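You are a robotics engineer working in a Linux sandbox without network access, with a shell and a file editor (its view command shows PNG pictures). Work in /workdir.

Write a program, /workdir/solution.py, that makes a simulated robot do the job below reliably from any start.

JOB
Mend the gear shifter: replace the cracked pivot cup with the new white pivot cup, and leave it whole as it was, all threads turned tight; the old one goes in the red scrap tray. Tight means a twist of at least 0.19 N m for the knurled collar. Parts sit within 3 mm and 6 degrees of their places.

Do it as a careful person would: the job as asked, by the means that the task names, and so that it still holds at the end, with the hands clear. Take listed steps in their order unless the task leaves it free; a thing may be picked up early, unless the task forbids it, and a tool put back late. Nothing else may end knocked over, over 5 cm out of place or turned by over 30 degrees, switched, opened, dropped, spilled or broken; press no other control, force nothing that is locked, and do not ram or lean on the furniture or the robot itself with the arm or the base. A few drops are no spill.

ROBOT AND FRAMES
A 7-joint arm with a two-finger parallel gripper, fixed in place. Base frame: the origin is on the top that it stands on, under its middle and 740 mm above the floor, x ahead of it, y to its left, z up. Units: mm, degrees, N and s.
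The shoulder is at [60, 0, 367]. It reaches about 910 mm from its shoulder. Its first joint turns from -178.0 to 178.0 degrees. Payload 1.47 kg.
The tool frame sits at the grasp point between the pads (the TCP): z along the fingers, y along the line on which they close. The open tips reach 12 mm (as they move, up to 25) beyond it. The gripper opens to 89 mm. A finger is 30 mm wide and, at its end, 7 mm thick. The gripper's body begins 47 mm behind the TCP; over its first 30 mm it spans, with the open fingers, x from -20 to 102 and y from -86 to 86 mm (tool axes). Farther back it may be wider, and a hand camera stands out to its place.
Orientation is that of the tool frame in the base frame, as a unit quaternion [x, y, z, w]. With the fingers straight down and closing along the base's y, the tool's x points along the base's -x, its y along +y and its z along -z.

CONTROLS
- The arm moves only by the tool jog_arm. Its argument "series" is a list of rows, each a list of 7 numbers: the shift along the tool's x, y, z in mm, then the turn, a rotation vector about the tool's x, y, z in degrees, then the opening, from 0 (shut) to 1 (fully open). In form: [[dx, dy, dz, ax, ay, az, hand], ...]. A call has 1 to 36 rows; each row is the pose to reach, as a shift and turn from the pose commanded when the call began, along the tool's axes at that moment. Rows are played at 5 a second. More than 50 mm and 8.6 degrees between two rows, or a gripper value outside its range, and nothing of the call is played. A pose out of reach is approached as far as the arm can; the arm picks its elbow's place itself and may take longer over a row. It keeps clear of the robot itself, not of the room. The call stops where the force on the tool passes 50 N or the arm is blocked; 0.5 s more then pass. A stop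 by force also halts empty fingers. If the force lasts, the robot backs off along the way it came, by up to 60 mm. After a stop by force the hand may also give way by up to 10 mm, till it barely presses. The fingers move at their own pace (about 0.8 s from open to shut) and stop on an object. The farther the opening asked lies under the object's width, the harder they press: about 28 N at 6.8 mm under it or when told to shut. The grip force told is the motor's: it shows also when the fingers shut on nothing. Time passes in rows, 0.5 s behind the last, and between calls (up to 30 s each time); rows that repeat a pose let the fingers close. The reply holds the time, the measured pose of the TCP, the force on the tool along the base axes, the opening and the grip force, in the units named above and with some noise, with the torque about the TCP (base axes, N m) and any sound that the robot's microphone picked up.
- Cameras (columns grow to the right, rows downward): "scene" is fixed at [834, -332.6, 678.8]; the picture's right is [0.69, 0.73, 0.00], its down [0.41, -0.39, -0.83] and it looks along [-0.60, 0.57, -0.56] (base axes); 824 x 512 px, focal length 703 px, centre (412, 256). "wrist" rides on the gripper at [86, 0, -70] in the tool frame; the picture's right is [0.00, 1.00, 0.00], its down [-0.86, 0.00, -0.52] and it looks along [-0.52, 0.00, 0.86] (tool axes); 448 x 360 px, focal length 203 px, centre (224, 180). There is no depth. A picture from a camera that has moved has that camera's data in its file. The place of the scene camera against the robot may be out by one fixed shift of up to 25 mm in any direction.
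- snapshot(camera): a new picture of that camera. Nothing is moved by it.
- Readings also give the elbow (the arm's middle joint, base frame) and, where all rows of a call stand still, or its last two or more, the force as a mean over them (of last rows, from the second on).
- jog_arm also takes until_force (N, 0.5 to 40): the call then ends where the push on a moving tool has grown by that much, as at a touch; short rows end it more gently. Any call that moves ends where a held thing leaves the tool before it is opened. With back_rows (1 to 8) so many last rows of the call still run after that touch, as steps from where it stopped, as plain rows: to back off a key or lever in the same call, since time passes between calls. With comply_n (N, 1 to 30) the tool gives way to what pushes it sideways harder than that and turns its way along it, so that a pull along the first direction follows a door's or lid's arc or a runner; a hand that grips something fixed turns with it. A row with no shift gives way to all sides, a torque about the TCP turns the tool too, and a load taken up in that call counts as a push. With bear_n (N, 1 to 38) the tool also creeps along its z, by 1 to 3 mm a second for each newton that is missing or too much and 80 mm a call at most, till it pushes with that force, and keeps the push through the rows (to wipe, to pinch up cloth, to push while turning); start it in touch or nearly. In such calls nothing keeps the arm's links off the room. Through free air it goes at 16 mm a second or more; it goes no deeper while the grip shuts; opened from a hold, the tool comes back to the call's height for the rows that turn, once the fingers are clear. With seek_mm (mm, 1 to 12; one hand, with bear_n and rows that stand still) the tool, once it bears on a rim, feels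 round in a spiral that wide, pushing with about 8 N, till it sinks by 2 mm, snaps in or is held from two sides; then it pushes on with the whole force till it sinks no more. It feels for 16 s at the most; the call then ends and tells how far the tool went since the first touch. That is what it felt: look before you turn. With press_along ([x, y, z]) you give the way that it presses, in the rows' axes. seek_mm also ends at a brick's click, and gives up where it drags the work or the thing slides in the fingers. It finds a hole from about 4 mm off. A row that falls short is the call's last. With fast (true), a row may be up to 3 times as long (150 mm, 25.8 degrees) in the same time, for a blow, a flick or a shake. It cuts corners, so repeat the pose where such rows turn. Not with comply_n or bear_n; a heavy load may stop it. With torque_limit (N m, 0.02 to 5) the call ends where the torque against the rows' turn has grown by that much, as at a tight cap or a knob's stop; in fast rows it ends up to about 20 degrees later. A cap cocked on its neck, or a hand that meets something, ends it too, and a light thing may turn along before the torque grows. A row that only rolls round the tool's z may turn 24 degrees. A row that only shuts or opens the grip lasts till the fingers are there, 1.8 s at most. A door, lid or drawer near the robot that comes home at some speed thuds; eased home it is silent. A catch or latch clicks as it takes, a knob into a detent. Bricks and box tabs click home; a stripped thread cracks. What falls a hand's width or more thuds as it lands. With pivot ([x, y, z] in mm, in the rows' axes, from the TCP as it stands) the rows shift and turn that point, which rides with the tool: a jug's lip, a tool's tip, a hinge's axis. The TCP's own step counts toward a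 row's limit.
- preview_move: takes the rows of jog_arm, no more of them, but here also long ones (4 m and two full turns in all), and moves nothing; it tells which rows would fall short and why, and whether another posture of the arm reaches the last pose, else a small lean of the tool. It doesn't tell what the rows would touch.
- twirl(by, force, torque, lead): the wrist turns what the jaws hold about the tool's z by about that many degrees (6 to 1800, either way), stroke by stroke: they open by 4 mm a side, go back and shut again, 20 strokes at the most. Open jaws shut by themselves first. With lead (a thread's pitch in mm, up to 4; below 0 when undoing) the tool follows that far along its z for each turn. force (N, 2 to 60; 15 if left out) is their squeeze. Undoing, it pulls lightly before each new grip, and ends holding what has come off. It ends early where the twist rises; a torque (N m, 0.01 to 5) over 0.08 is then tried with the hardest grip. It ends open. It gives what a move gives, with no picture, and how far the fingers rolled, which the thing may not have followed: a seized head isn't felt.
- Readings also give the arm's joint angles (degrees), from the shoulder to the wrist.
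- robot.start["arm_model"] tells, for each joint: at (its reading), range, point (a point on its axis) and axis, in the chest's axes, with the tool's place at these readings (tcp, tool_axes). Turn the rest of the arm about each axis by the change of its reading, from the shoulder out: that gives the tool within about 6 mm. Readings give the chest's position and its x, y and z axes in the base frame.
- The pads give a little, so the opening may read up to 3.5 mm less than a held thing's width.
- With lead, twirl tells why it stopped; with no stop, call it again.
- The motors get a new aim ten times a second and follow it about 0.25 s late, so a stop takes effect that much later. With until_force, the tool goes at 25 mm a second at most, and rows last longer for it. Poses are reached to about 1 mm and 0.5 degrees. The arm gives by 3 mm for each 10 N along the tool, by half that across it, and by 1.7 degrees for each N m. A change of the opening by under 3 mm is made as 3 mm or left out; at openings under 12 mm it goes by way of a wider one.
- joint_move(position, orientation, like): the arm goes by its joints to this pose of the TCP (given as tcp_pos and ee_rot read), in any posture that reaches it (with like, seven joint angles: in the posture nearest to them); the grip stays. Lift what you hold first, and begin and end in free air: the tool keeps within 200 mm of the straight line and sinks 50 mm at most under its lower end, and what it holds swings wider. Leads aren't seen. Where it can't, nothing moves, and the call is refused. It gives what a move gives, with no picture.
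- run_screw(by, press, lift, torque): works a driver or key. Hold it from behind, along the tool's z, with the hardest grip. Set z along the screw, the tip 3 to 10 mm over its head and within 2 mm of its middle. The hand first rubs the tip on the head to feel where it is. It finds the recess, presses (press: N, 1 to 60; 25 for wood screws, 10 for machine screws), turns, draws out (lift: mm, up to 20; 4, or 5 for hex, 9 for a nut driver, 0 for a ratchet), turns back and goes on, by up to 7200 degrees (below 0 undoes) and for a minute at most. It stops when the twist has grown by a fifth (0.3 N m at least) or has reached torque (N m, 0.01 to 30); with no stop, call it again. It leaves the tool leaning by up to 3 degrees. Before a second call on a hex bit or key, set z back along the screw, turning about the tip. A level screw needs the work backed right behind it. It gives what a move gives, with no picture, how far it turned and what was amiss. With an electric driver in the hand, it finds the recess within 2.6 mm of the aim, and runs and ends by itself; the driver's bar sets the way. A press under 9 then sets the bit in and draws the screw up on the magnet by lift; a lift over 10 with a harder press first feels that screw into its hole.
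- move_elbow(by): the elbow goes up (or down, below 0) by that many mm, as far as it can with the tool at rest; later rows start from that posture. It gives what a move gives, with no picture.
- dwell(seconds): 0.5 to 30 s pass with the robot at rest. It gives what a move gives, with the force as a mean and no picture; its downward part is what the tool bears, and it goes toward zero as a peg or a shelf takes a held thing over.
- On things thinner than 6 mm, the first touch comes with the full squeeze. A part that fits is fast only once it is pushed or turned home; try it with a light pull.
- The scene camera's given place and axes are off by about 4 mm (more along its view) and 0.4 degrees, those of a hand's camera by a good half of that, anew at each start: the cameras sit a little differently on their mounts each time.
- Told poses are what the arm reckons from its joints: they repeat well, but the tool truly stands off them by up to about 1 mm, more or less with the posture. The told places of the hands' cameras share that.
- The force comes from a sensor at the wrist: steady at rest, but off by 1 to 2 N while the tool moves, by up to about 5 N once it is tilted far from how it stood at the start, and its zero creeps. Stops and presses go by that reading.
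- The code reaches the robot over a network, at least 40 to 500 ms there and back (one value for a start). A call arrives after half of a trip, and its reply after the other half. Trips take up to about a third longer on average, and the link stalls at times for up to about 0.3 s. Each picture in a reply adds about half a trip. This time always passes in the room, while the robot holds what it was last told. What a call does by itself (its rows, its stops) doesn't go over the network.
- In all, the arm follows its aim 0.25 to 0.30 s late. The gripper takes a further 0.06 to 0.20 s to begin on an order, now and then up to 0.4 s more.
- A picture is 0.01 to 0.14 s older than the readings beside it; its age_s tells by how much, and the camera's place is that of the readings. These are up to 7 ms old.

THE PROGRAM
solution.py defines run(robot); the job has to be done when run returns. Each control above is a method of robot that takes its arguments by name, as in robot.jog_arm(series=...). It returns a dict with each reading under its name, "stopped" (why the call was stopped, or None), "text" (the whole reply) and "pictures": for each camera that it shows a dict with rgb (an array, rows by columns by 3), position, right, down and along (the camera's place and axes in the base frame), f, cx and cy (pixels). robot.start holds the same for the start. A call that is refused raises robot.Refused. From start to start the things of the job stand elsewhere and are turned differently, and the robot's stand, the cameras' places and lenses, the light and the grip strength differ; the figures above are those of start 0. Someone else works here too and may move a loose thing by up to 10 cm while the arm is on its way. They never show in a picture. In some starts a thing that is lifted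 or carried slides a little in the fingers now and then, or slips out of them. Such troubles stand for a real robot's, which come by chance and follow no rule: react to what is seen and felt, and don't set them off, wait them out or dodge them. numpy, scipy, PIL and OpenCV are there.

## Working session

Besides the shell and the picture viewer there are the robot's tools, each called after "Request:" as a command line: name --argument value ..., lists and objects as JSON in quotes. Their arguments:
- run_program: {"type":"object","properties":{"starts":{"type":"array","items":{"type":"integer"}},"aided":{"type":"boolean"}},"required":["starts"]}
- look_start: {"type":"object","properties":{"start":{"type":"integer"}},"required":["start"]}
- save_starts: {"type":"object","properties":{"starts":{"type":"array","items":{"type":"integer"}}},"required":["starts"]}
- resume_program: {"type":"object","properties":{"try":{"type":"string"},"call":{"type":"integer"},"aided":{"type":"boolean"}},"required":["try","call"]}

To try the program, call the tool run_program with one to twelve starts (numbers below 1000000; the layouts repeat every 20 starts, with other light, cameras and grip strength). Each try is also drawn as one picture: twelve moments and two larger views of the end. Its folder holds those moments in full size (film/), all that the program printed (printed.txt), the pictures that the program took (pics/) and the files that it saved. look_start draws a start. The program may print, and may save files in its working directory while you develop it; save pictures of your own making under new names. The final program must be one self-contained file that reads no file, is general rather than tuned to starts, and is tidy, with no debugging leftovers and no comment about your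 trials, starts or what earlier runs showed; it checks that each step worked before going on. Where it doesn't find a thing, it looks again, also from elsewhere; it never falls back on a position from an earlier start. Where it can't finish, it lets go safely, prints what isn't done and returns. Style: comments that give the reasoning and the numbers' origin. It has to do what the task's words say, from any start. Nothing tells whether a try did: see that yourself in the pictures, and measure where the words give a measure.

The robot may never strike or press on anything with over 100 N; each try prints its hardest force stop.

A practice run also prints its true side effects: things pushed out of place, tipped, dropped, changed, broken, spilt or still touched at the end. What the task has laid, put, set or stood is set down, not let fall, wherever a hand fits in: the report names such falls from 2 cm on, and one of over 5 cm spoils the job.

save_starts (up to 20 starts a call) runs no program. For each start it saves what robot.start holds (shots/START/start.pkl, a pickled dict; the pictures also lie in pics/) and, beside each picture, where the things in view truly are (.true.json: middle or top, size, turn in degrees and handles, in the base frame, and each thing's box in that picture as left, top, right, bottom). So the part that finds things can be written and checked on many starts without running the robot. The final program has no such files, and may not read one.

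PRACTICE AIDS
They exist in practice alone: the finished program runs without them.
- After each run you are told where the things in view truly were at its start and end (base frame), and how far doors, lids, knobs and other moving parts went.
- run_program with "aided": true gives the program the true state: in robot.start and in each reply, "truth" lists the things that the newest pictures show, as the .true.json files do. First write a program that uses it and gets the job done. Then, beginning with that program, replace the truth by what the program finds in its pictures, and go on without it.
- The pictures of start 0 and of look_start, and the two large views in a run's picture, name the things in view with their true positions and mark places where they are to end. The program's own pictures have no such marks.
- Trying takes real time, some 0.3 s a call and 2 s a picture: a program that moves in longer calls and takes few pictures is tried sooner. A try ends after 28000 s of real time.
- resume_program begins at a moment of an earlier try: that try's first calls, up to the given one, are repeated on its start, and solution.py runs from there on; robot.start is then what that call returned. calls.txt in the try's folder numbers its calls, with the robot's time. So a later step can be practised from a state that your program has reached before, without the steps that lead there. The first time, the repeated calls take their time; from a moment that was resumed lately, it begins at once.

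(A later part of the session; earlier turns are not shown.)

```bash
cd /workdir/dev && cat p5_job.py; echo ------; cat log.py; echo -----; cat g.sh f.sh sum.py
```

```text
# -------------------------------------------------------------------------------------- the job

PAD = 20                  # the pads take a part this far beyond the TCP, 5 mm from their tips
LEANS = (0, 15, -15, 25, -25, 33, -33, 45, 55)      # below -35 the camera would meet the table
LEAD = 1.5                # the collar's thread: mm a turn, and four turns long
STROKE = 128              # the hand turns the collar between this roll and its opposite
TIGHT = 0.3               # N m: half as much again as asked for; the pads slip at about 0.4
ATTEMPTS = 5


class Job(Workplace):
    """Each step can be begun again from wherever a failed attempt has left its part."""

    # ---- taking a part

    def grasps(self, part, leans):
        """(cost, hand pose) pairs that close across the part, however it stands or lies."""
        axis, tilt = part.pose.axis, np.eye(3)
        if abs(axis[2]) > STEEP:
            tilt = turn_between(UP, axis * np.sign(axis[2]))
            pinch = part.pose.apply([0, 0, part.pinch if axis[2] > 0 else min(part.pinch, part.height - part.pinch)])
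            yaws = bearing(pinch - SHOULDER) + 180 - np.array(ROLLS)
        else:
            pinch = part.pose.apply([0, 0, max(part.pinch, 18)])    # leaves the tips room to stand it up
            yaws = bearing(axis) + np.array([0, 180])
        for yaw in yaws:
            for lean in leans:
                axes = tilt @ hand_axes(yaw, lean)
                hand = Pose(pinch - PAD * axes[:, 2], axes)
                hand = hand.raised(max(2 - hand.apply(hand_skin(part.width))[:, 2].min(), 0))
                righting = self.righting_lean(hand.inverse() @ part.pose)
                awkward = (abs(righting) / 5 + 10 * (abs(righting) > 1) + abs(lean) / 8
                           + 2 * max(righting - 95, -35 - righting, 0))
                if abs(roll_of(hand)) < 160:
                    yield abs(roll_of(hand)) / 15 + awkward, hand

    @staticmethod
    def righting_lean(grip):
        """The lean of the hand at which a part that is held like this is upright."""
        return float(np.degrees(np.arctan2(grip.axis[0], -grip.axis[2])))

    def drag_clear(self, part):
        """A part has rolled against something. Any grip will do to slide it toward the open."""
        arm, centre, obstacles = self.arm, part.centre(), self.known([part]) + [self.table_edge]
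        arm.set_opening(part.opening + 6)
        hands = [(abs(lean) / 3, hand_pose(at_height(centre, max(centre[2], 16)), roll, lean) @ Pose([0, 0, -PAD]))
                 for roll in ROLLS for lean in LEANS[:5]]
        hand = self.choose(hands, [part], grace=5)      # the solids are ample, and the hand goes by feel
        ways = [np.outer([15, 35, 55], heading(angle)) for angle in range(0, 360, 15)]
        way = roomiest([(-distance_to(obstacles, centre + way).sum(), way) for way in ways],
                       lambda way: self.tightness([hand.shifted(shift) for shift in way], [part], grace=5))
        self.travel(self.hover(hand, [part]))
        arm.line(hand, step=5, until_force=4)
        arm.set_opening(0.0)
        arm.line(arm.aim.shifted(way[-1] + 2 * UP), step=5, until_force=6)
        arm.to_height(28, step=2.5, until_force=4)
        self.let_go(part, part.pose.shifted(arm.aim.origin - hand.origin), settles=True)

    def pick(self, part, leans=LEANS):
        """Close the fingers on a part. It may be moved until the last moment, so it is looked at
        from above and once more between the open fingers."""
        arm = self.arm
        for attempt in range(ATTEMPTS):
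            arm.set_opening(part.opening)
            planned, pile = part.centre(), self.pile(part.pose.origin)
            try:
                hand = self.choose(self.grasps(part, leans if len(pile) == 1 else [0]), pile)
            except NoRoom:
                if len(pile) > 1 or leans is not LEANS:
                    raise
                self.drag_clear(part)
                continue
            self.travel(self.hover(hand, pile))
            if not self.sight(part):
                self.search(part)
                continue
            shift = part.centre() - planned
            if np.linalg.norm(shift) > 8:
                continue
            hand, planned = hand.shifted(shift), part.centre()
            above = self.hover(hand, pile)
            arm.line(above)
            if arm.line(hand, step=5, until_force=4):
                raise Failed(f"something is in the way to the {part.name}")
            if self.on_shifter(part) or self.sight(part) or attempt > 1:    # the fingers may hide it
                shift = part.centre() - planned
                if np.linalg.norm(shift) < 4:
                    arm.line(hand.shifted(shift))
                    if arm.grip(part.width):
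                        self.grip = arm.aim.inverse() @ part.pose
                        return
                    arm.set_opening(part.opening)
            arm.line(above)
        raise Failed(f"the {part.name} could not be gripped")

    def take(self, part, leans=LEANS):
        """Pick a part and lift it clear of what it sits in or on."""
        self.pick(part, leans)
        if part is self.collar and self.on_shifter(part):
            self.unscrew()
        self.held = part
        if self.arm.line(self.hover(self.arm.aim, self.pile(part.pose.origin)), step=5, until_force=15):
            self.held = None
            raise Failed(f"the {part.name} is stuck")

    def take_straight(self, part):
        """Hold a part along the fingers. One that has fallen over, or stands where only a leaning
        hand fits, is first stood up in the open."""
        for _ in range(ATTEMPTS):
            self.take(part)
            if abs(self.righting_lean(self.grip)) < 3:
                return
            self.park()
            if part.pose.axis[2] < STEEP:
                self.shunned.append(part.centre())
        raise Failed(f"the {part.name} could not be stood up")

    # ---- putting it down

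    def placing(self, spots, lean=None, rolls=ROLLS, but=()):
        """The hand pose that rests the held part on the best of these (cost, place) pairs."""
        lean = self.righting_lean(self.grip) if lean is None else lean
        return self.choose([(cost + abs(roll) / 15,
                             self.held.resting(spot, hand_pose(spot, roll, lean).axes @ self.grip.axes) @ self.grip.inverse())
                            for cost, spot in spots for roll in rolls], but)

    def lower(self, hand, slack=22, seek=False):
        """Let the held part down until it bears. One that has slid in the fingers bears a little
        early; more than `slack` early, it has caught (nothing here is under 29 mm high)."""
        arm, depth = self.arm, hand.origin[2]
        arm.line(hand.raised(arm.aim.origin[2] - depth))
        arm.to_height(depth - 6, step=2.5, until_force=4)
        if self.held is self.lever and arm.height > depth + slack:      # it alone can slide that far
            depth += self.slippage()
        if seek and arm.height > depth + slack:
            arm.follow([arm.aim] * 3, bear_n=8, seek_mm=6, press_along=(-UP @ arm.aim.axes).tolist())
            if arm.height > depth + 3:
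                arm.to_height(depth - 6, step=2, until_force=4)
        if arm.height > depth + slack:
            raise Failed(f"the {self.held.name} caught on its way down")

    def let_go(self, part, pose, settles=False):
        """Open, draw back, and see that the part has stayed in that pose, or how it has settled."""
        self.arm.set_opening(part.opening)
        self.held, part.pose = None, pose
        self.arm.line(self.hover(self.arm.aim, self.pile(pose.origin)), step=12)
        if settles or abs(pose.axis[2]) < 0.99 or not self.sight(part):
            self.search(part)

    def free_spots(self):
        """A few (cost, place) pairs on the bare table: roomy, in easy reach and near the shifter."""
        reach = np.linalg.norm((self.bare - SHOULDER)[:, :2], axis=1)
        spots = self.bare[(reach > 320) & (reach < 620)]
        room = np.min([distance_to(self.known() + [self.table_edge], spots + z * UP) for z in (10, 80, 150)], axis=0)
        costs = (np.linalg.norm(spots - self.housing.pose.origin, axis=1) / 10 - np.minimum(room, 130)) / 3
        for place in self.shunned:
            costs += 25 * (np.linalg.norm((spots - place)[:, :2], axis=1) < 90)
        chosen = []
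        for i in np.argsort(costs):
            if len(chosen) < 6 and all(flat_distance(spots[i], spot) > 70 for _, spot in chosen):
                chosen.append((costs[i], spots[i]))
        return chosen

    def park(self, slack=22):
        """Set the held part aside, as nearly upright as the hand can lean. From up to 45 degrees a
        squat part then tips onto its foot; one that was upside down gets as far as its side."""
        part, lean = self.held, self.righting_lean(self.grip)
        if part is self.lever:
            if self.stand_lever():
                return
            lean -= 90 * np.sign(lean)
        hand = self.placing(self.free_spots(), np.clip(lean, min(LEANS), max(LEANS)))
        self.travel(self.hover(hand, []))
        self.lower(hand, slack)
        self.let_go(part, hand @ self.grip)

    def approach(self, thing, placing):
        """Bring the held part over a loose thing, which may have been moved; returns placing()."""
        for _ in range(ATTEMPTS):
            planned, hand = thing.centre(), placing()
            self.travel(self.hover(hand, [thing]).raised(20))
            if not self.sight(thing):
                self.search(thing)
            elif flat_distance(thing.centre(), planned) < 8:
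                return hand.shifted(thing.centre() - planned)
        raise Failed(f"the {thing.name} does not stay in its place")

    def stand_lever(self):
        """Upright, the lever keeps its seat ring. If the hand has no room at the holder, the hole
        of the parked collar serves as well. Picked up lying, it goes into the shifter's socket,
        which is wider, and high enough for a leaning hand. False if there is no room."""
        def placing(stand):
            floor = {self.holder: 4, self.collar: 0, self.housing: self.lever.seat}[stand]
            return self.placing([(0, stand.pose.origin + floor * UP)], but=self.pile(stand.pose.origin))

        straight = abs(self.righting_lean(self.grip)) < 3
        for stand in (self.holder, self.collar) if straight else (self.housing,):
            if not stand.pose or stand.pose.axis[2] < STEEP:
                continue
            try:
                hand = placing(stand)
            except NoRoom:
                continue
            if straight:
                hand = self.approach(stand, lambda: placing(stand))
            else:
                self.travel(self.hover(hand, self.pile(stand.pose.origin)))
            self.lower(hand, seek=True)
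            self.let_go(self.lever, hand @ self.grip, settles=stand is not self.holder)
            return True
        return False

    # ---- the thread

    def regrip_collar(self, roll):
        """The collar stays on its thread while the hand turns back."""
        collar = self.collar
        self.arm.set_opening(collar.width + 12)
        self.arm.roll_to(roll)
        self.arm.line(hand_pose(collar.pose.apply([0, 0, collar.pinch + PAD]), roll))
        if not self.arm.grip(collar.width):
            raise Failed("the collar is not between the fingers")

    def turn_collar(self, roll, **options):
        before = self.arm.roll()
        stopped = self.arm.roll_to(roll, LEAD, **options)
        height = self.collar.pose.origin[2] - LEAD * (self.arm.roll() - before) / 360
        self.collar.pose = Pose(at_height(self.collar.pose.origin, max(height, self.collar.seat)))
        return stopped

    def unscrew(self):
        """Four turns take six strokes. After each, a light pull tells whether the collar is free."""
        for _ in range(10):
            self.turn_collar(-STROKE)
            level = self.arm.aim
            if not self.arm.line(level.raised(8), step=1, until_force=5):
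                return
            self.arm.line(level)
            self.regrip_collar(STROKE)
        raise Failed("the collar does not come off its thread")

    def screw(self):
        """Run the collar down until it resists, then tighten it in steps of 3 degrees (0.05 N m)."""
        for _ in range(10):
            if self.turn_collar(STROKE, torque_limit=0.2):
                break
            self.regrip_collar(-STROKE)
        else:
            raise Failed("the collar does not take its thread")
        self.regrip_collar(0)
        for _ in range(25):
            self.arm.roll_to(self.arm.roll() + 3)
            if self.arm.twist > TIGHT:
                return
        raise Failed("the collar does not get tight")

    # ---- the steps

    def remove(self, part):
        if part is self.lever:
            self.take_straight(part)
        else:
            self.take(part)
        self.park()

    def scrap(self, part):
        def placing():
            """The middle of the tray's floor, or as near to that as the arm gets with ease."""
            return self.placing([(np.hypot(x, y) / 5, self.tray.pose.apply([x, y, 4]))
                                 for x in (0, 22, -22, 44, -44) for y in (0, 16, -16)], lean, ROLLS[::2])

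        def in_tray():
            return np.all(np.abs(self.tray.pose.local(part.centre())) < [68, 52, 30])

        try:
            self.take(part)
        except NoRoom:
            if in_tray():                               # it has slipped into a corner
                return
            raise
        lean = yaw_and_lean(self.arm.aim.axes)[1][1]
        try:
            hand = self.approach(self.tray, placing)
        except NoRoom:                                  # a hand that leans reaches farther
            lean = 33
            self.park()
            self.take(part, [lean])
            hand = self.approach(self.tray, placing)
        self.lower(hand)
        self.let_go(part, hand @ self.grip)
        if not in_tray():
            raise Failed(f"the {part.name} is not in the tray")

    def install(self, part):
        self.take_straight(part)
        threaded = part is self.collar
        seat = at_height(self.housing.pose.origin, part.seat + 4 * LEAD * threaded)
        pile = self.pile(seat)
        hand = self.placing([(0, seat)], rolls=[-STROKE] if threaded else ROLLS, but=pile)
        self.travel(self.hover(hand, pile))
        # The cup can catch on the socket's rim, only 15 mm above its seat. The squeezed boot bears
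        # on the collar, 12 mm above its seat; let go, it springs round and slides home.
        self.lower(hand, slack=9 if part is self.new_cup else 22, seek=True)
        if threaded:
            self.held, part.pose = None, Pose(seat)
            self.screw()
        self.let_go(part, self.seated(part))
        if not self.on_shifter(part) or part.pose.origin[2] != part.seat:
            raise Failed(f"the {part.name} is not in its seat")

    def regroup(self):
        """After a failed attempt: get the hand free and empty, and know where everything is."""
        arm, part = self.arm, self.held
        if part and arm.held_width is not None:
            arm.line(self.hover(arm.aim, self.pile(arm.aim.apply([0, 0, PAD]))), step=5, until_force=15)
            self.shunned.append(arm.aim.origin)
            self.park(slack=45)         # something may have been put here, or the part may hang low
            return
        self.held = None
        self.back_off(215)
        if part:
            self.find_dropped(part)
        elif self.new_cup.pose:
            self.review()

    def find_dropped(self, part):
        """Until it is found, it counts as back in its seat, where it would be most in the way."""
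        place = at_height(part.centre(self.arm.pose @ self.grip), part.height / 2)
        part.found_at(self.seated(part))
        self.arm.rest(3)                                # it may still be rolling
        if flat_distance(place, part.pose.origin) > 10 or not self.sight(part):
            self.search(part, place)

    def back_off(self, height):
        self.arm.set_opening(min(self.arm.width + 20, FULL_OPENING))
        try:
            self.arm.line(overhead(self.arm.aim, max(self.arm.height, height)), step=12)
        except Failed:
            self.straighten()

    def persist(self, step, *arguments):
        for attempt in range(ATTEMPTS):
            try:
                if attempt:
                    self.regroup()
                return step(*arguments)
            except (Failed, self.robot.Refused) as trouble:
                print(f"Attempt {attempt + 1} failed: {trouble}.")
                if attempt == ATTEMPTS - 1:
                    raise

    def withdraw(self):
        """Leave the hand empty and well above the work; what it holds is set down first."""
        try:
            if self.held and self.arm.held_width is not None:
                self.arm.to_height(0, step=3, until_force=4)
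            self.back_off(320)
        except (Failed, self.robot.Refused) as trouble:
            print(f"The hand could not be taken clear: {trouble}.")

    def mend(self):
        steps = [("find the shifter, the white cup and the tray", self.survey),
                 ("take off the dust boot", self.remove, self.boot),
                 ("unscrew the collar", self.remove, self.collar),
                 ("lift out the lever with its seat ring", self.remove, self.lever),
                 ("put the cracked cup in the scrap tray", self.scrap, self.old_cup),
                 ("put in the white cup", self.install, self.new_cup),
                 ("put back the lever with its seat ring", self.install, self.lever),
                 ("screw the collar on tight", self.install, self.collar),
                 ("put back the dust boot", self.install, self.boot)]
        try:
            while steps:
                self.persist(*steps[0][1:])
                print(f"Done: {steps.pop(0)[0]}.")
        except (Failed, self.robot.Refused):
            print("Not done: " + "; ".join(step[0] for step in steps) + ".")
        self.withdraw()


def run(robot):
    Job(robot).mend()
------


# ---- development log
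import pickle as _pk, time as _time, builtins as _b, traceback as _tb
_STD=('time','tcp_pos','ee_rot','force','wrist_torque','grip_width','grip_force','joint angles','elbow','chest position','chest axes',"joints allow a turn about the tool's z of",'mean force')
_LF=open('log.txt','w')
def _p(*a): _b.print(*a,file=_LF,flush=True)
def print(*a):
    _p('>>>',*a)
    if not str(a[0]).startswith('Done') or 'back the dust' in a[0]: _b.print(*a)
def angle_between(a,b): return float(np.degrees(np.arccos(np.clip(a@b,-1,1))))
def _ps(p):
    if p is None: return 'None'
    return '%s tilt %.1f yaw %.0f'%(p.origin.round(1).tolist(),angle_between(p.axis,UP),bearing(p.axis if abs(p.axis[2])<.9999 else p.axes[:,0]))
class _Log:
    def __init__(s,robot): s._r=robot; s.start=robot.start; s.Refused=robot.Refused; s.n=0; s.last=robot.start; s.seen={}; s.snaps=[]; s.truth={}
    due=None
    def inject(s,f,kw):
        j=_J[0]
        if not (j.held and j.arm.held_width) or s.due is None or 'bear_n' in kw: return f(**kw)
        rows=[list(r) for r in kw['series']]
        if s.due>=len(rows): s.due-=len(rows); return f(**kw)
        k=s.due; s.due=None; rows=(rows+rows[-1:]*3)[:k+3]; rows=[list(r) for r in rows]
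        for r in rows[k:]: r[6]=min((j.arm.width+22)/89,1)
        f(series=rows); s.n+=1; r=dict(f(series=[[0,0,0,0,0,0,0]])); r['stopped']='the held thing left the tool; the commanded pose is now the measured one'
        _p('>>> INJECT',j.held.name,'foot %.0f'%(Pose(r['tcp_pos'],j.arm.aim.axes)@j.grip).apply(j.held.points)[:,2].min(),r['tcp_pos']); return r
    def __getattr__(s,name):
        f=getattr(s._r,name)
        def call(**kw):
            s.n+=1
            try: r=s.inject(f,kw) if name=='jog_arm' else f(**kw)
            except s.Refused as e: _p(f'#{s.n}',name,'REFUSED',e); raise
            if name=='snapshot':
                s.snaps.append(dict(n=s.n,cam=kw['camera'],pic=r['pictures'][kw['camera']],truth=r.get('truth'),last={k:v for k,v in s.last.items() if k not in('pictures','truth')}))
                _p(f'#{s.n} snap {len(s.snaps)-1}',kw['camera'])
                for t in r.get('truth') or []:
                    s.truth[t['name']]=t
                    v=(t.get('centre'),t.get('yaw'),t.get('tilt'),t.get('foot_top_z'))
                    if s.seen.get(t['name'])!=v and t['name']!='scrap': _p('      T',t['name'],*v)
                    s.seen[t['name']]=v
            elif 'tcp_pos' in r:
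                s.last=r; R=Rotation.from_quat(r['ee_rot']).as_matrix(); y,l=yaw_and_lean(R)
                _p(f'#{s.n}',name[:5],{k:v for k,v in kw.items() if k not in('series','position','orientation','like')} or '','t',r['time'],r['tcp_pos'],'yaw %.0f lean %.0f %.0f'%(y,l[0],l[1]),'F',r.get('mean force',r['force']),'Tz',r['wrist_torque'][2],'w',r['grip_width'],r['grip_force'],'q',[round(q) for q in r['joint angles']],*[l[:110] for l in r['text'].split('\n') if l.split(':')[0] not in _STD])
            else: _p(f'#{s.n}',name,r['text'][:300])
            return r
        return call
_bf=best_fit
def best_fit(thing,guesses,views,*a,**k):
    p,q=_bf(thing,guesses,views,*a,**k); _p('   FIT',thing.name,len(views),'views',_ps(p),'q %.2f'%q); return p,q
_rm=roomiest
def roomiest(options,gap_of):
    t=_time.process_time()
    try: b=_rm(options,gap_of)
    except Failed: _p('   PLAN none'); raise
    _p('   PLAN',(b.origin.round(1).tolist(),'roll %.0f'%roll_of(b),yaw_and_lean(b.axes)[1].round().tolist()) if isinstance(b,Pose) else np.round(b).tolist(),'tight %.0f'%gap_of(b),'%.1fs'%(_time.process_time()-t)); return b
_cal=calibrate
def calibrate(sh,v,m):
    r=_cal(sh,v,m); _p('   CAL',_ps(sh.pose),(m.inverse()@r[0]).origin.round(1),'%.2f'%r[1]); return r
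def _wrap(name):
    f=getattr(Job,name)
    def g(s,*a,**k):
        _p('  >',name,*[x.name for x in a if isinstance(x,Thing)]); r=f(s,*a,**k)
        if name in('inspect','search'): _p('  <',name,r,_ps(a[0].pose))
        return r
    setattr(Job,name,g)
for _n in ('pick','park','lower','let_go','inspect','search','regroup','screw','unscrew','find','review','straighten'): _wrap(_n)
_J=[None]; _DROP={}
_ini=Job.__init__
def _init(s,r): _J[0]=s; _ini(s,r); s.rng=np.random.default_rng(int(r.start['pictures']['wrist']['rgb'].sum())); s.dropped=set()
Job.__init__=_init
_ps_=Job.persist
def _persist(s,step,*a):
    s.robot.due=None
    if a and s.rng.random()<_DROP.get(a[0].name,0): s.robot.due=int(s.rng.integers(10,38))
    return _ps_(s,step,*a)
Job.persist=_persist
_lk=Job.look
def _look(s,**k):
    v=_lk(s,**k); P=lambda p: p and (p.origin,p.axes)
    s.robot.snaps[-1]['state']=dict(mount=P(s.mount),rgb=s.table_rgb,poses={t.name:P(t.pose) for t in s.things},held=s.held and s.held.name,grip=P(s.grip)); return v
Job.look=_look
_run=run
def run(robot):
    L=_Log(robot); t=_time.process_time()
    try: _run(L)
    except Exception: print(_tb.format_exc()[-900:])
    finally:
        _pk.dump(dict(start=dict(robot.start),snaps=L.snaps),open('snaps.pkl','wb')); print('cpu',round(_time.process_time()-t),'snaps',len(L.snaps))
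-----
g () { n=$(grep -n -m1 -E "$2" ../runs/$1/log.txt | cut -d: -f1); sed -n $((n-$3)),$((n+${4:-0}))p ../runs/$1/log.txt | sed -e 's/the commanded pose.*//' -e 's/the force on the tool //' -e 's/ t [0-9.]* / /' -e 's/jog_a//' -e 's/ Tz [-0-9.]*//' | cut -c1-165; }
f () 
{ 
    awk -v a="#$2 " -v b="#$3 " 'index($0,a)==1{p=1} p{print} index($0,b)==1{exit}' ../runs/$1/log.txt | sed -e 's/the commanded pose.*//' -e 's/the force on the tool //' -e 's/ t [0-9.]* / /' -e 's/jog_a//' | cut -c1-190
}
import sys,re,glob,collections
Q=collections.defaultdict(list)
for f in sorted(sum([glob.glob('/workdir/runs/%s*/log.txt'%a) for a in sys.argv[1:]],[])):
    L=open(f).read().split('\n'); r=f.split('/')[-2]; ev=[]; step=0; gaps=[]; tz=[]; fmax=0
    for i,l in enumerate(L):
        if l.startswith('>>> Done'): step+=1
        m=re.match(r'   FIT (.*) (\d+) views .* q (\S+)',l)
        if m: Q[(m[1],min(int(m[2]),6),step)].append((float(m[3]),r[4:]))
        m=re.search(r'tight (\d+)',l)
        if m and int(m[1])>14: gaps.append('%d:%s'%(step,m[1]))
        if l.startswith('  > straighten'): ev.append('straighten%d'%step)
        if 'bear_n' in l: ev.append('seek%d'%step)
        if l.startswith('  > search'): ev.append('search%d:%s'%(step,l[11:]))
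        if l.startswith('>>> Att') or l.startswith('>>> Not') or 'REFUSED' in l: ev.append('[%d %s]'%(step,l[22:70]))
        if 'out of reach' in l and l[0]=='#': ev.append('short%d'%step)
        if l.startswith('  > let_go collar') and step==7: tz+=re.findall(r'Tz (\S+)',L[i-1])
        if l.startswith('   CAL'): Q[('cal',0,0)].append((float(l.split()[-1]),r[4:]))
        m=re.search(r' F (\[.*?\])',l)
        if m: fmax=max(fmax,sum(x*x for x in eval(m[1]))**.5)
    print(r,'steps',step,'Tz',*tz,'F %.0f'%fmax,'gaps',*gaps,'|',*ev)
for k in sorted(Q): v=sorted(Q[k]); print(k,len(v),'med',v[len(v)//2][0],v[:3])
```

```bash
cd /workdir/dev && . ./g.sh; g 025_start177 "no room" 45 40
```

```text
#165 joint  [210.6, -292.6, 323.0] yaw 44 lean -0 -15 F [0.2, -0.3, 0.4] w 51.1 0.1 q [-70, -22, -2, 139, 14, 70, 59]
#166   [124.3, -277.0, 323.3] yaw 12 lean 0 -19 F [0.0, -0.2, 0.2] w 51.1 0.0 q [-86, -35, -5, 150, 17, 70, 72]
#167   [46.7, -274.4, 323.5] yaw -19 lean 0 -22 F [0.2, -0.3, 0.3] w 51.1 0.1 q [-100, -43, -9, 156, 18, 67, 85]
#168 joint  [46.4, -274.3, 323.7] yaw -19 lean 0 -22 F [0.1, 0.1, 0.2] w 51.1 0.1 q [-105, -42, -4, 155, 21, 68, 82]
#169   [-17.1, -275.2, 323.0] yaw -44 lean 0 -25 F [0.3, 0.0, 0.0] w 51.1 0.0 q [-116, -45, -6, 158, 23, 62, 94]
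#170   [-17.5, -275.7, 102.9] yaw -44 lean -0 -25 F [0.2, -0.3, 0.3] w 51.1 0.0 q [-89, 0, -23, 164, 77, 24, 39]
#171 snap 25 wrist
   FIT white cup 1 views [-6.5, -284.1, 0.0] tilt 0.0 yaw 0 q 0.67
#172   [-12.4, -278.3, 102.9] yaw -44 lean -0 -25 F [0.2, -0.3, 0.2] w 51.1 0.1 q [-88, 0, -22, 164, 78, 23, 39]
#173  {'until_force': 4} [-12.8, -278.4, 43.3] yaw -44 lean -0 -25 F [0.3, -0.3, 0.5] w 51.1 0.2 q [-92, 18, -17, 156, 101, 28, 16]
#174 snap 26 wrist
   FIT white cup 1 views [-24.5, -276.1, 0.0] tilt 0.0 yaw 0 q 0.06
#175   [-12.6, -278.0, 103.0] yaw -44 lean -0 -25 F [0.1, -0.1, 0.0] w 51.1 0.1 q [-90, 0, -19, 164, 78, 23, 39]
#176   [-12.7, -278.4, 102.7] yaw -44 lean -0 -25 F [0.19, -0.2, 0.21] w 51.1 0.0 q [-91, 0, -19, 164, 78, 23, 39]
   PLAN ([-12.7, -278.3, 43.1], 'roll 119', [0.0, -25.0, 0.0]) tight 14 3.8s
   PLAN [103.0, 0.0] tight 13 1.1s
#177   [-12.7, -278.4, 102.7] yaw -43 lean 0 -25 F [0.0, -0.2, 0.3] w 51.1 0.0 q [-91, 0, -20, 164, 77, 24, 39]
#178 joint  [-12.7, -278.4, 102.7] yaw -43 lean 0 -25 F [0.0, -0.1, 0.3] w 51.1 0.1 q [-91, 0, -20, 164, 77, 24, 39]
#179 snap 27 wrist
   FIT white cup 1 views [-5.8, -285.7, 0.0] tilt 0.0 yaw 0 q -0.00
  > search white cup
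  > inspect white cup
   PLAN ([-6.5, -284.1, 254.5], 'roll 100', [0.0, 0.0, 0.0]) tight 14 0.5s
   PLAN [324.0, 100.0] tight 9 1.0s
#180   [-12.5, -278.2, 213.3] yaw -43 lean -0 -25 F [0.1, 0.0, 0.1] w 51.1 0.2 q [-107, -31, -12, 169, 30, 38, 83]
#181 joint  [-12.7, -278.2, 214.2] yaw -43 lean -0 -25 F [0.2, -0.2, 0.1] w 51.1 0.1 q [-114, -30, -4, 168, 35, 41, 79]
#182   [-12.5, -278.2, 325.0] yaw -43 lean -0 -25 F [0.2, -0.1, 0.0] w 51.1 0.1 q [-120, -44, -2, 158, 26, 63, 91]
#183   [72.7, -301.9, 324.3] yaw -19 lean 0 -16 F [0.0, -0.2, 0.4] w 51.1 0.0 q [-108, -38, 9, 151, 23, 65, 88]
#184 joint  [72.3, -302.0, 324.2] yaw -19 lean 0 -16 F [0.3, -0.2, 0.1] w 51.1 0.0 q [-96, -37, -2, 152, 16, 63, 94]
#185   [-6.4, -283.8, 324.6] yaw -23 lean -0 -0 F [0.2, 0.0, 0.1] w 51.1 0.1 q [-104, -36, 0, 149, 0, 67, 100]
#186   [-6.8, -284.1, 254.4] yaw -23 lean -0 -0 F [-0.1, -0.1, 0.3] w 51.1 0.1 q [-103, -30, 0, 158, 0, 53, 100]
#187 snap 28 wrist
   PLAN ([52.2, -272.0, 254.5], 'roll 0', [0.0, 0.0, 0.0]) tight 3 0.4s
   PLAN [254.0, 100.0] tight 7 1.4s
#188   [52.6, -272.2, 254.7] yaw 89 lean -0 -0 F [0.4, 0.1, 0.1] w 51.1 0.0 q [-87, -36, -5, 161, -4, 55, 3]
#189 snap 29 wrist
   PLAN ([-6.5, -284.1, 254.5], 'roll -100', [0.0, 0.0, 0.0]) tight 10 0.4s
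   PLAN [324.0, 0.0] tight 5 0.7s
#190   [-6.5, -284.2, 324.0] yaw 177 lean 0 0 F [0.4, 0.6, 0.0] w 51.1 0.0 q [-92, -36, -10, 149, -6, 67, -94]
#191 joint  [-6.9, -283.7, 324.6] yaw 177 lean 0 0 F [0.0, -0.1, 0.1] w 51.1 0.0 q [-106, -36, 3, 149, 2, 67, -102]
#192   [-6.8, -283.9, 254.0] yaw 177 lean 0 0 F [0.1, -0.2, 0.4] w 51.1 0.0 q [-106, -30, 3, 158, 2, 53, -102]
#193 snap 30 wrist
   FIT white cup 3 views [35.8, -230.7, 4.2] tilt 90.0 yaw 150 q 0.25
  < inspect False [-6.5, -284.1, 0.0] tilt 0.0 yaw 0
   PLAN none
>>> Attempt 1 failed: the hand has no room there.
  > regroup
#194   [-6.8, -284.1, 254.3] yaw 177 lean 0 0 F [0.05, -0.09, 0.45] w 71.2 0.0 q [-106, -30, 3, 158, 2, 53, -102]
#195   [-6.8, -284.1, 254.3] yaw 177 lean 0 0 F [0.1, -0.1, 0.4] w 71.2 0.2 q [-106, -30, 3, 158, 2, 53, -102]
  > review
   PLAN [480.0, 0.0] tight 5 0.2s
#196   [101.7, -261.5, 480.0] yaw -150 lean 0 -0 F [0.1, 0.0, 0.3] w 71.2 0.0 q [-94, -40, 8, 126, 5, 94, -117]
#197 joint_move REFUSED it found no way there; nothing moved
#198   [479.9, -184.6, 480.4] yaw -53 lean 0 0 F [0.1, -0.2, 0.4] w 71.2 0.1 q [-60, -3, 35, 95, 2, 88, -152]
#199 joint  [479.9, -185.0, 480.5] yaw -54 lean -0 -0 F [-0.3, 0.1, 0.3] w 71.2 0.0 q [-37, -3, 13, 95, 1, 88, -151]
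#200 snap 31 wrist
#201   [479.9, -184.6, 479.9] yaw -114 lean -0 0 F [0.0, 0.1, 0.2] w 71.2 0.0 q [-37, -3, 13, 95, 1, 88, -90]
#202 snap 32 wrist
#203   [480.1, -184.4, 479.8] yaw -174 lean -0 0 F [0.1, 0.0, 0.4] w 71.2 0.0 q [-37, -3, 13, 95, 1, 88, -30]
#204 snap 33 wrist
#205   [480.2, -184.4, 479.6] yaw 126 lean 0 0 F [0.0, 0.0, 0.5] w 71.2 0.0 q [-37, -3, 13, 95, 1, 88, 30]
#206 snap 34 wrist
#207   [480.1, -184.3, 479.8] yaw 66 lean 0 0 F [0.1, -0.1, 0.3] w 71.2 0.0 q [-38, -3, 14, 95, 0, 88, 90]
#208 snap 35 wrist
#209   [480.2, -184.2, 479.6] yaw 6 lean 0 0 F [0.3, -0.3, 0.3] w 71.2 0.0 q [-38, -3, 14, 95, 0, 88, 150]
#210 snap 36 wrist
   FIT scrap tray 6 views [510.6, -600.8, 0.0] tilt 0.0 yaw -45 q 0.82
   FIT lever holder 6 views [276.0, -6.3, 0.0] tilt 0.0 yaw 45 q 0.83
   FIT dust boot 6 views [358.8, -305.9, 0.0] tilt 0.0 yaw -22 q 0.93
   FIT collar 6 views [457.2, -408.6, 0.0] tilt 0.0 yaw -22 q 0.59
   FIT lever 6 views [458.1, -404.9, 0.0] tilt 0.0 yaw 0 q 0.66
   FIT cracked cup 6 views [481.3, -576.7, 0.0] tilt 0.0 yaw -30 q 0.68
   FIT white cup 6 views [32.5, -207.0, 0.0] tilt 0.0 yaw 0 q 0.63
  > pick white cup
#211   [480.2, -184.1, 480.3] yaw 6 lean 0 0 F [-0.02, -0.15, 0.22] w 51.1 0.1 q [-38, -3, 14, 95, 0, 88, 150]
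   PLAN ([25.8, -212.1, 43.1], 'roll 43', [0.0, -25.0, 0.0]) tight 58 4.6s
   PLAN [480.0, 0.0] tight 13 0.3s
#212   [394.7, -190.0, 480.2] yaw 20 lean -0 -5 F [0.0, -0.1, 0.2] w 51.1 0.1 q [-45, -20, 10, 112, 8, 85, 124]
#213 joint  [394.8, -189.7, 480.0] yaw 20 lean -0 -5 F [0.3, -0.1, 0.3] w 51.1 0.1 q [-32, -20, 0, 112, 4, 85, 128]
#214   [252.9, -198.0, 479.3] yaw 37 lean 0 -13 F [-0.2, -0.1, 0.2] w 51.1 0.1 q [-33, -40, -15, 126, 3, 91, 98]
#215 joint  [252.8, -198.3, 479.4] yaw 37 lean -0 -13 F [-0.1, -0.1, 0.2] w 51.1 0.0 q [-54, -38, -2, 126, 11, 93, 87]
#216   [138.6, -205.0, 479.7] yaw 41 lean 0 -19 F [0.2, -0.1, 0.0] w 51.1 0.0 q [-54, -45, -19, 127, 5, 102, 72]
#217 joint_move REFUSED it found no way there; nothing moved
#218   [25.1, -212.0, 480.2] yaw 37 lean 0 -25 F [0.3, -0.9, 0.3] w 51.1 0.0 q [-51, -48, -37, 121, -4, 111, 66]
#219 joint  [25.6, -211.9, 480.1] yaw 38 lean 0 -25 F [0.4, 0.2, 0.4] w 51.1 0.0 q [-108, -32, -4, 120, 12, 113, 34]
#220   [25.8, -211.8, 102.4] yaw 38 lean 0 -25 F [0.1, -0.4, 0.3] w 51.1 0.1 q [-104, 0, -6, 162, 21, 41, 14]
```

```bash
cd /workdir/dev && awk 'length>110{print FILENAME":"FNR": "length": "$0}' p1_geom.py p2_arm.py p3_vision.py p4_place.py p5_job.py; ls ../runs | tail -30; python3 -m pyflakes --version
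```

```text
p3_vision.py:13: 113:     return colour, np.vstack([np.c_[r * np.cos(angles), r * np.sin(angles), np.full(32, z)] for z, r in profile])
p3_vision.py:86: 111:         super().__init__("lever", "blue", lever_shape(), seat=37.5, pinch=85, width=12, sunk=57, solids=solids)
p3_vision.py:102: 113:     return [lathe("dark", (0, 5), (36, 5)), lathe(None, (36, 5), (41, 11), (47, 12.5), (53, 11), (57, 6)), *bare,
p3_vision.py:113: 113:             lathe(colour, (29, 15.1)), lathe(None, (29, 13.1)), lathe(colour, (0, 14.7)), lathe(None, (0, 10.2))]
p3_vision.py:117: 118:                 lathe("brass", (36, 24.4)), lathe(None, (36, 8.7)), lathe("brass", (0, 24.4)), lathe(None, (0, 20.8))]
p3_vision.py:258: 113:         return np.r_[np.mean(inside, axis=0), shares(cv2.dilate(whole, np.ones((13, 13))) - whole, thing.colour)]
p3_vision.py:319: 117:     best = minimize(lambda x: -match(thing, nudged(thing, pose, x @ steps), views), simplex[0], method="Nelder-Mead",
p3_vision.py:320: 114:                     options={"initial_simplex": simplex, "xatol": 0.04, "fatol": 0.01, "maxfev": 35 * len(steps)})
p3_vision.py:340: 117:             slopes = np.array([edge_misses(posed(numbers + 1e-3 * e), views, edges) - misses for e in np.eye(count)])
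p3_vision.py:341: 112:             weighted = 1e3 * slopes * weights / (1 + (misses / (0.4 * reach)) ** 2)   # stray edges count little
p3_vision.py:397: 112:         results += [rated(thing, pose, views, free) for pose in (guess, fit_colours(thing, guess, views, free))]
p3_vision.py:424: 116:     attitudes.sort(key=lambda axes: -max(match(levers[s], through_ring(axes, s), views) for s in slides(axes)[::4]))
p3_vision.py:438: 124:         results += [(0.03, *rated(part, straight, views, SLIDING + RISING)), (0.06, *rated(part, on_table, views, SLIDING))]
p4_place.py:115: 127:         postures = [self.kinematics.solve(pose) for pose in poses if self.walls and flat_distance(pose.origin, SHOULDER) < 400]
p4_place.py:181: 111:             return [overhead(pose, first + k * (last - first)) for k in fractions(abs(last - first) / 55)[:-1]]
p4_place.py:201: 116:             self.arm.follow(through([self.arm.aim] + climb(target, way[-1].origin[2], target.origin[2]) + [target]))
p4_place.py:267: 121:         seen, rating = best_fit(self.held, [pose.raised(-k) for k in range(0, 41, 5)], [self.look(at_load=True)], RISING)
p4_place.py:277: 116:                 guesses += [thing.resting(peak + level * UP, axes) for peak in peaks if self.table_edge(peak) > -30]
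p4_place.py:285: 116:             return 0.12 * ramp(distance_to(self.known([thing]) + [table_top], pose.apply(mark.points)).min(), 4, 12)
p4_place.py:367: 120:         samples = [sample(view.rgb, view.project(ring))[sample(view.free, view.project(ring)) > 0.99] for view in views]
p4_place.py:381: 125:                 or any(self.spot_shifter(shifter, self.panorama(place, 6)) for place in self.lookouts(self.arm.aim.origin))):
p4_place.py:418: 111:         self.elbow_room = fence(np.vstack([self.table_points, reader, self.stand.points]), self.table_axes, 12)
p5_job.py:23: 117:             pinch = part.pose.apply([0, 0, part.pinch if axis[2] > 0 else min(part.pinch, part.height - part.pinch)])
p5_job.py:48: 115:         hands = [(abs(lean) / 3, hand_pose(at_height(centre, max(centre[2], 16)), roll, lean) @ Pose([0, 0, -PAD]))
p5_job.py:126: 126:                              self.held.resting(spot, hand_pose(spot, roll, lean).axes @ self.grip.axes) @ self.grip.inverse())
p5_job.py:156: 117:         room = np.min([distance_to(self.known() + [self.table_edge], spots + z * UP) for z in (10, 80, 150)], axis=0)
019_start114
019_start118
020_start101
021_start111
022_start111
023_start101
024_start160
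024_start161
024_start162
024_start163
024_start164
024_start165
024_start166
024_start167
024_start168
024_start169
024_start170
024_start171
025_start172
025_start173
025_start174
025_start175
025_start176
025_start177
025_start178
025_start179
025_start180
025_start181
025_start182
025_start183
python3.13: No module named pyflakes
```

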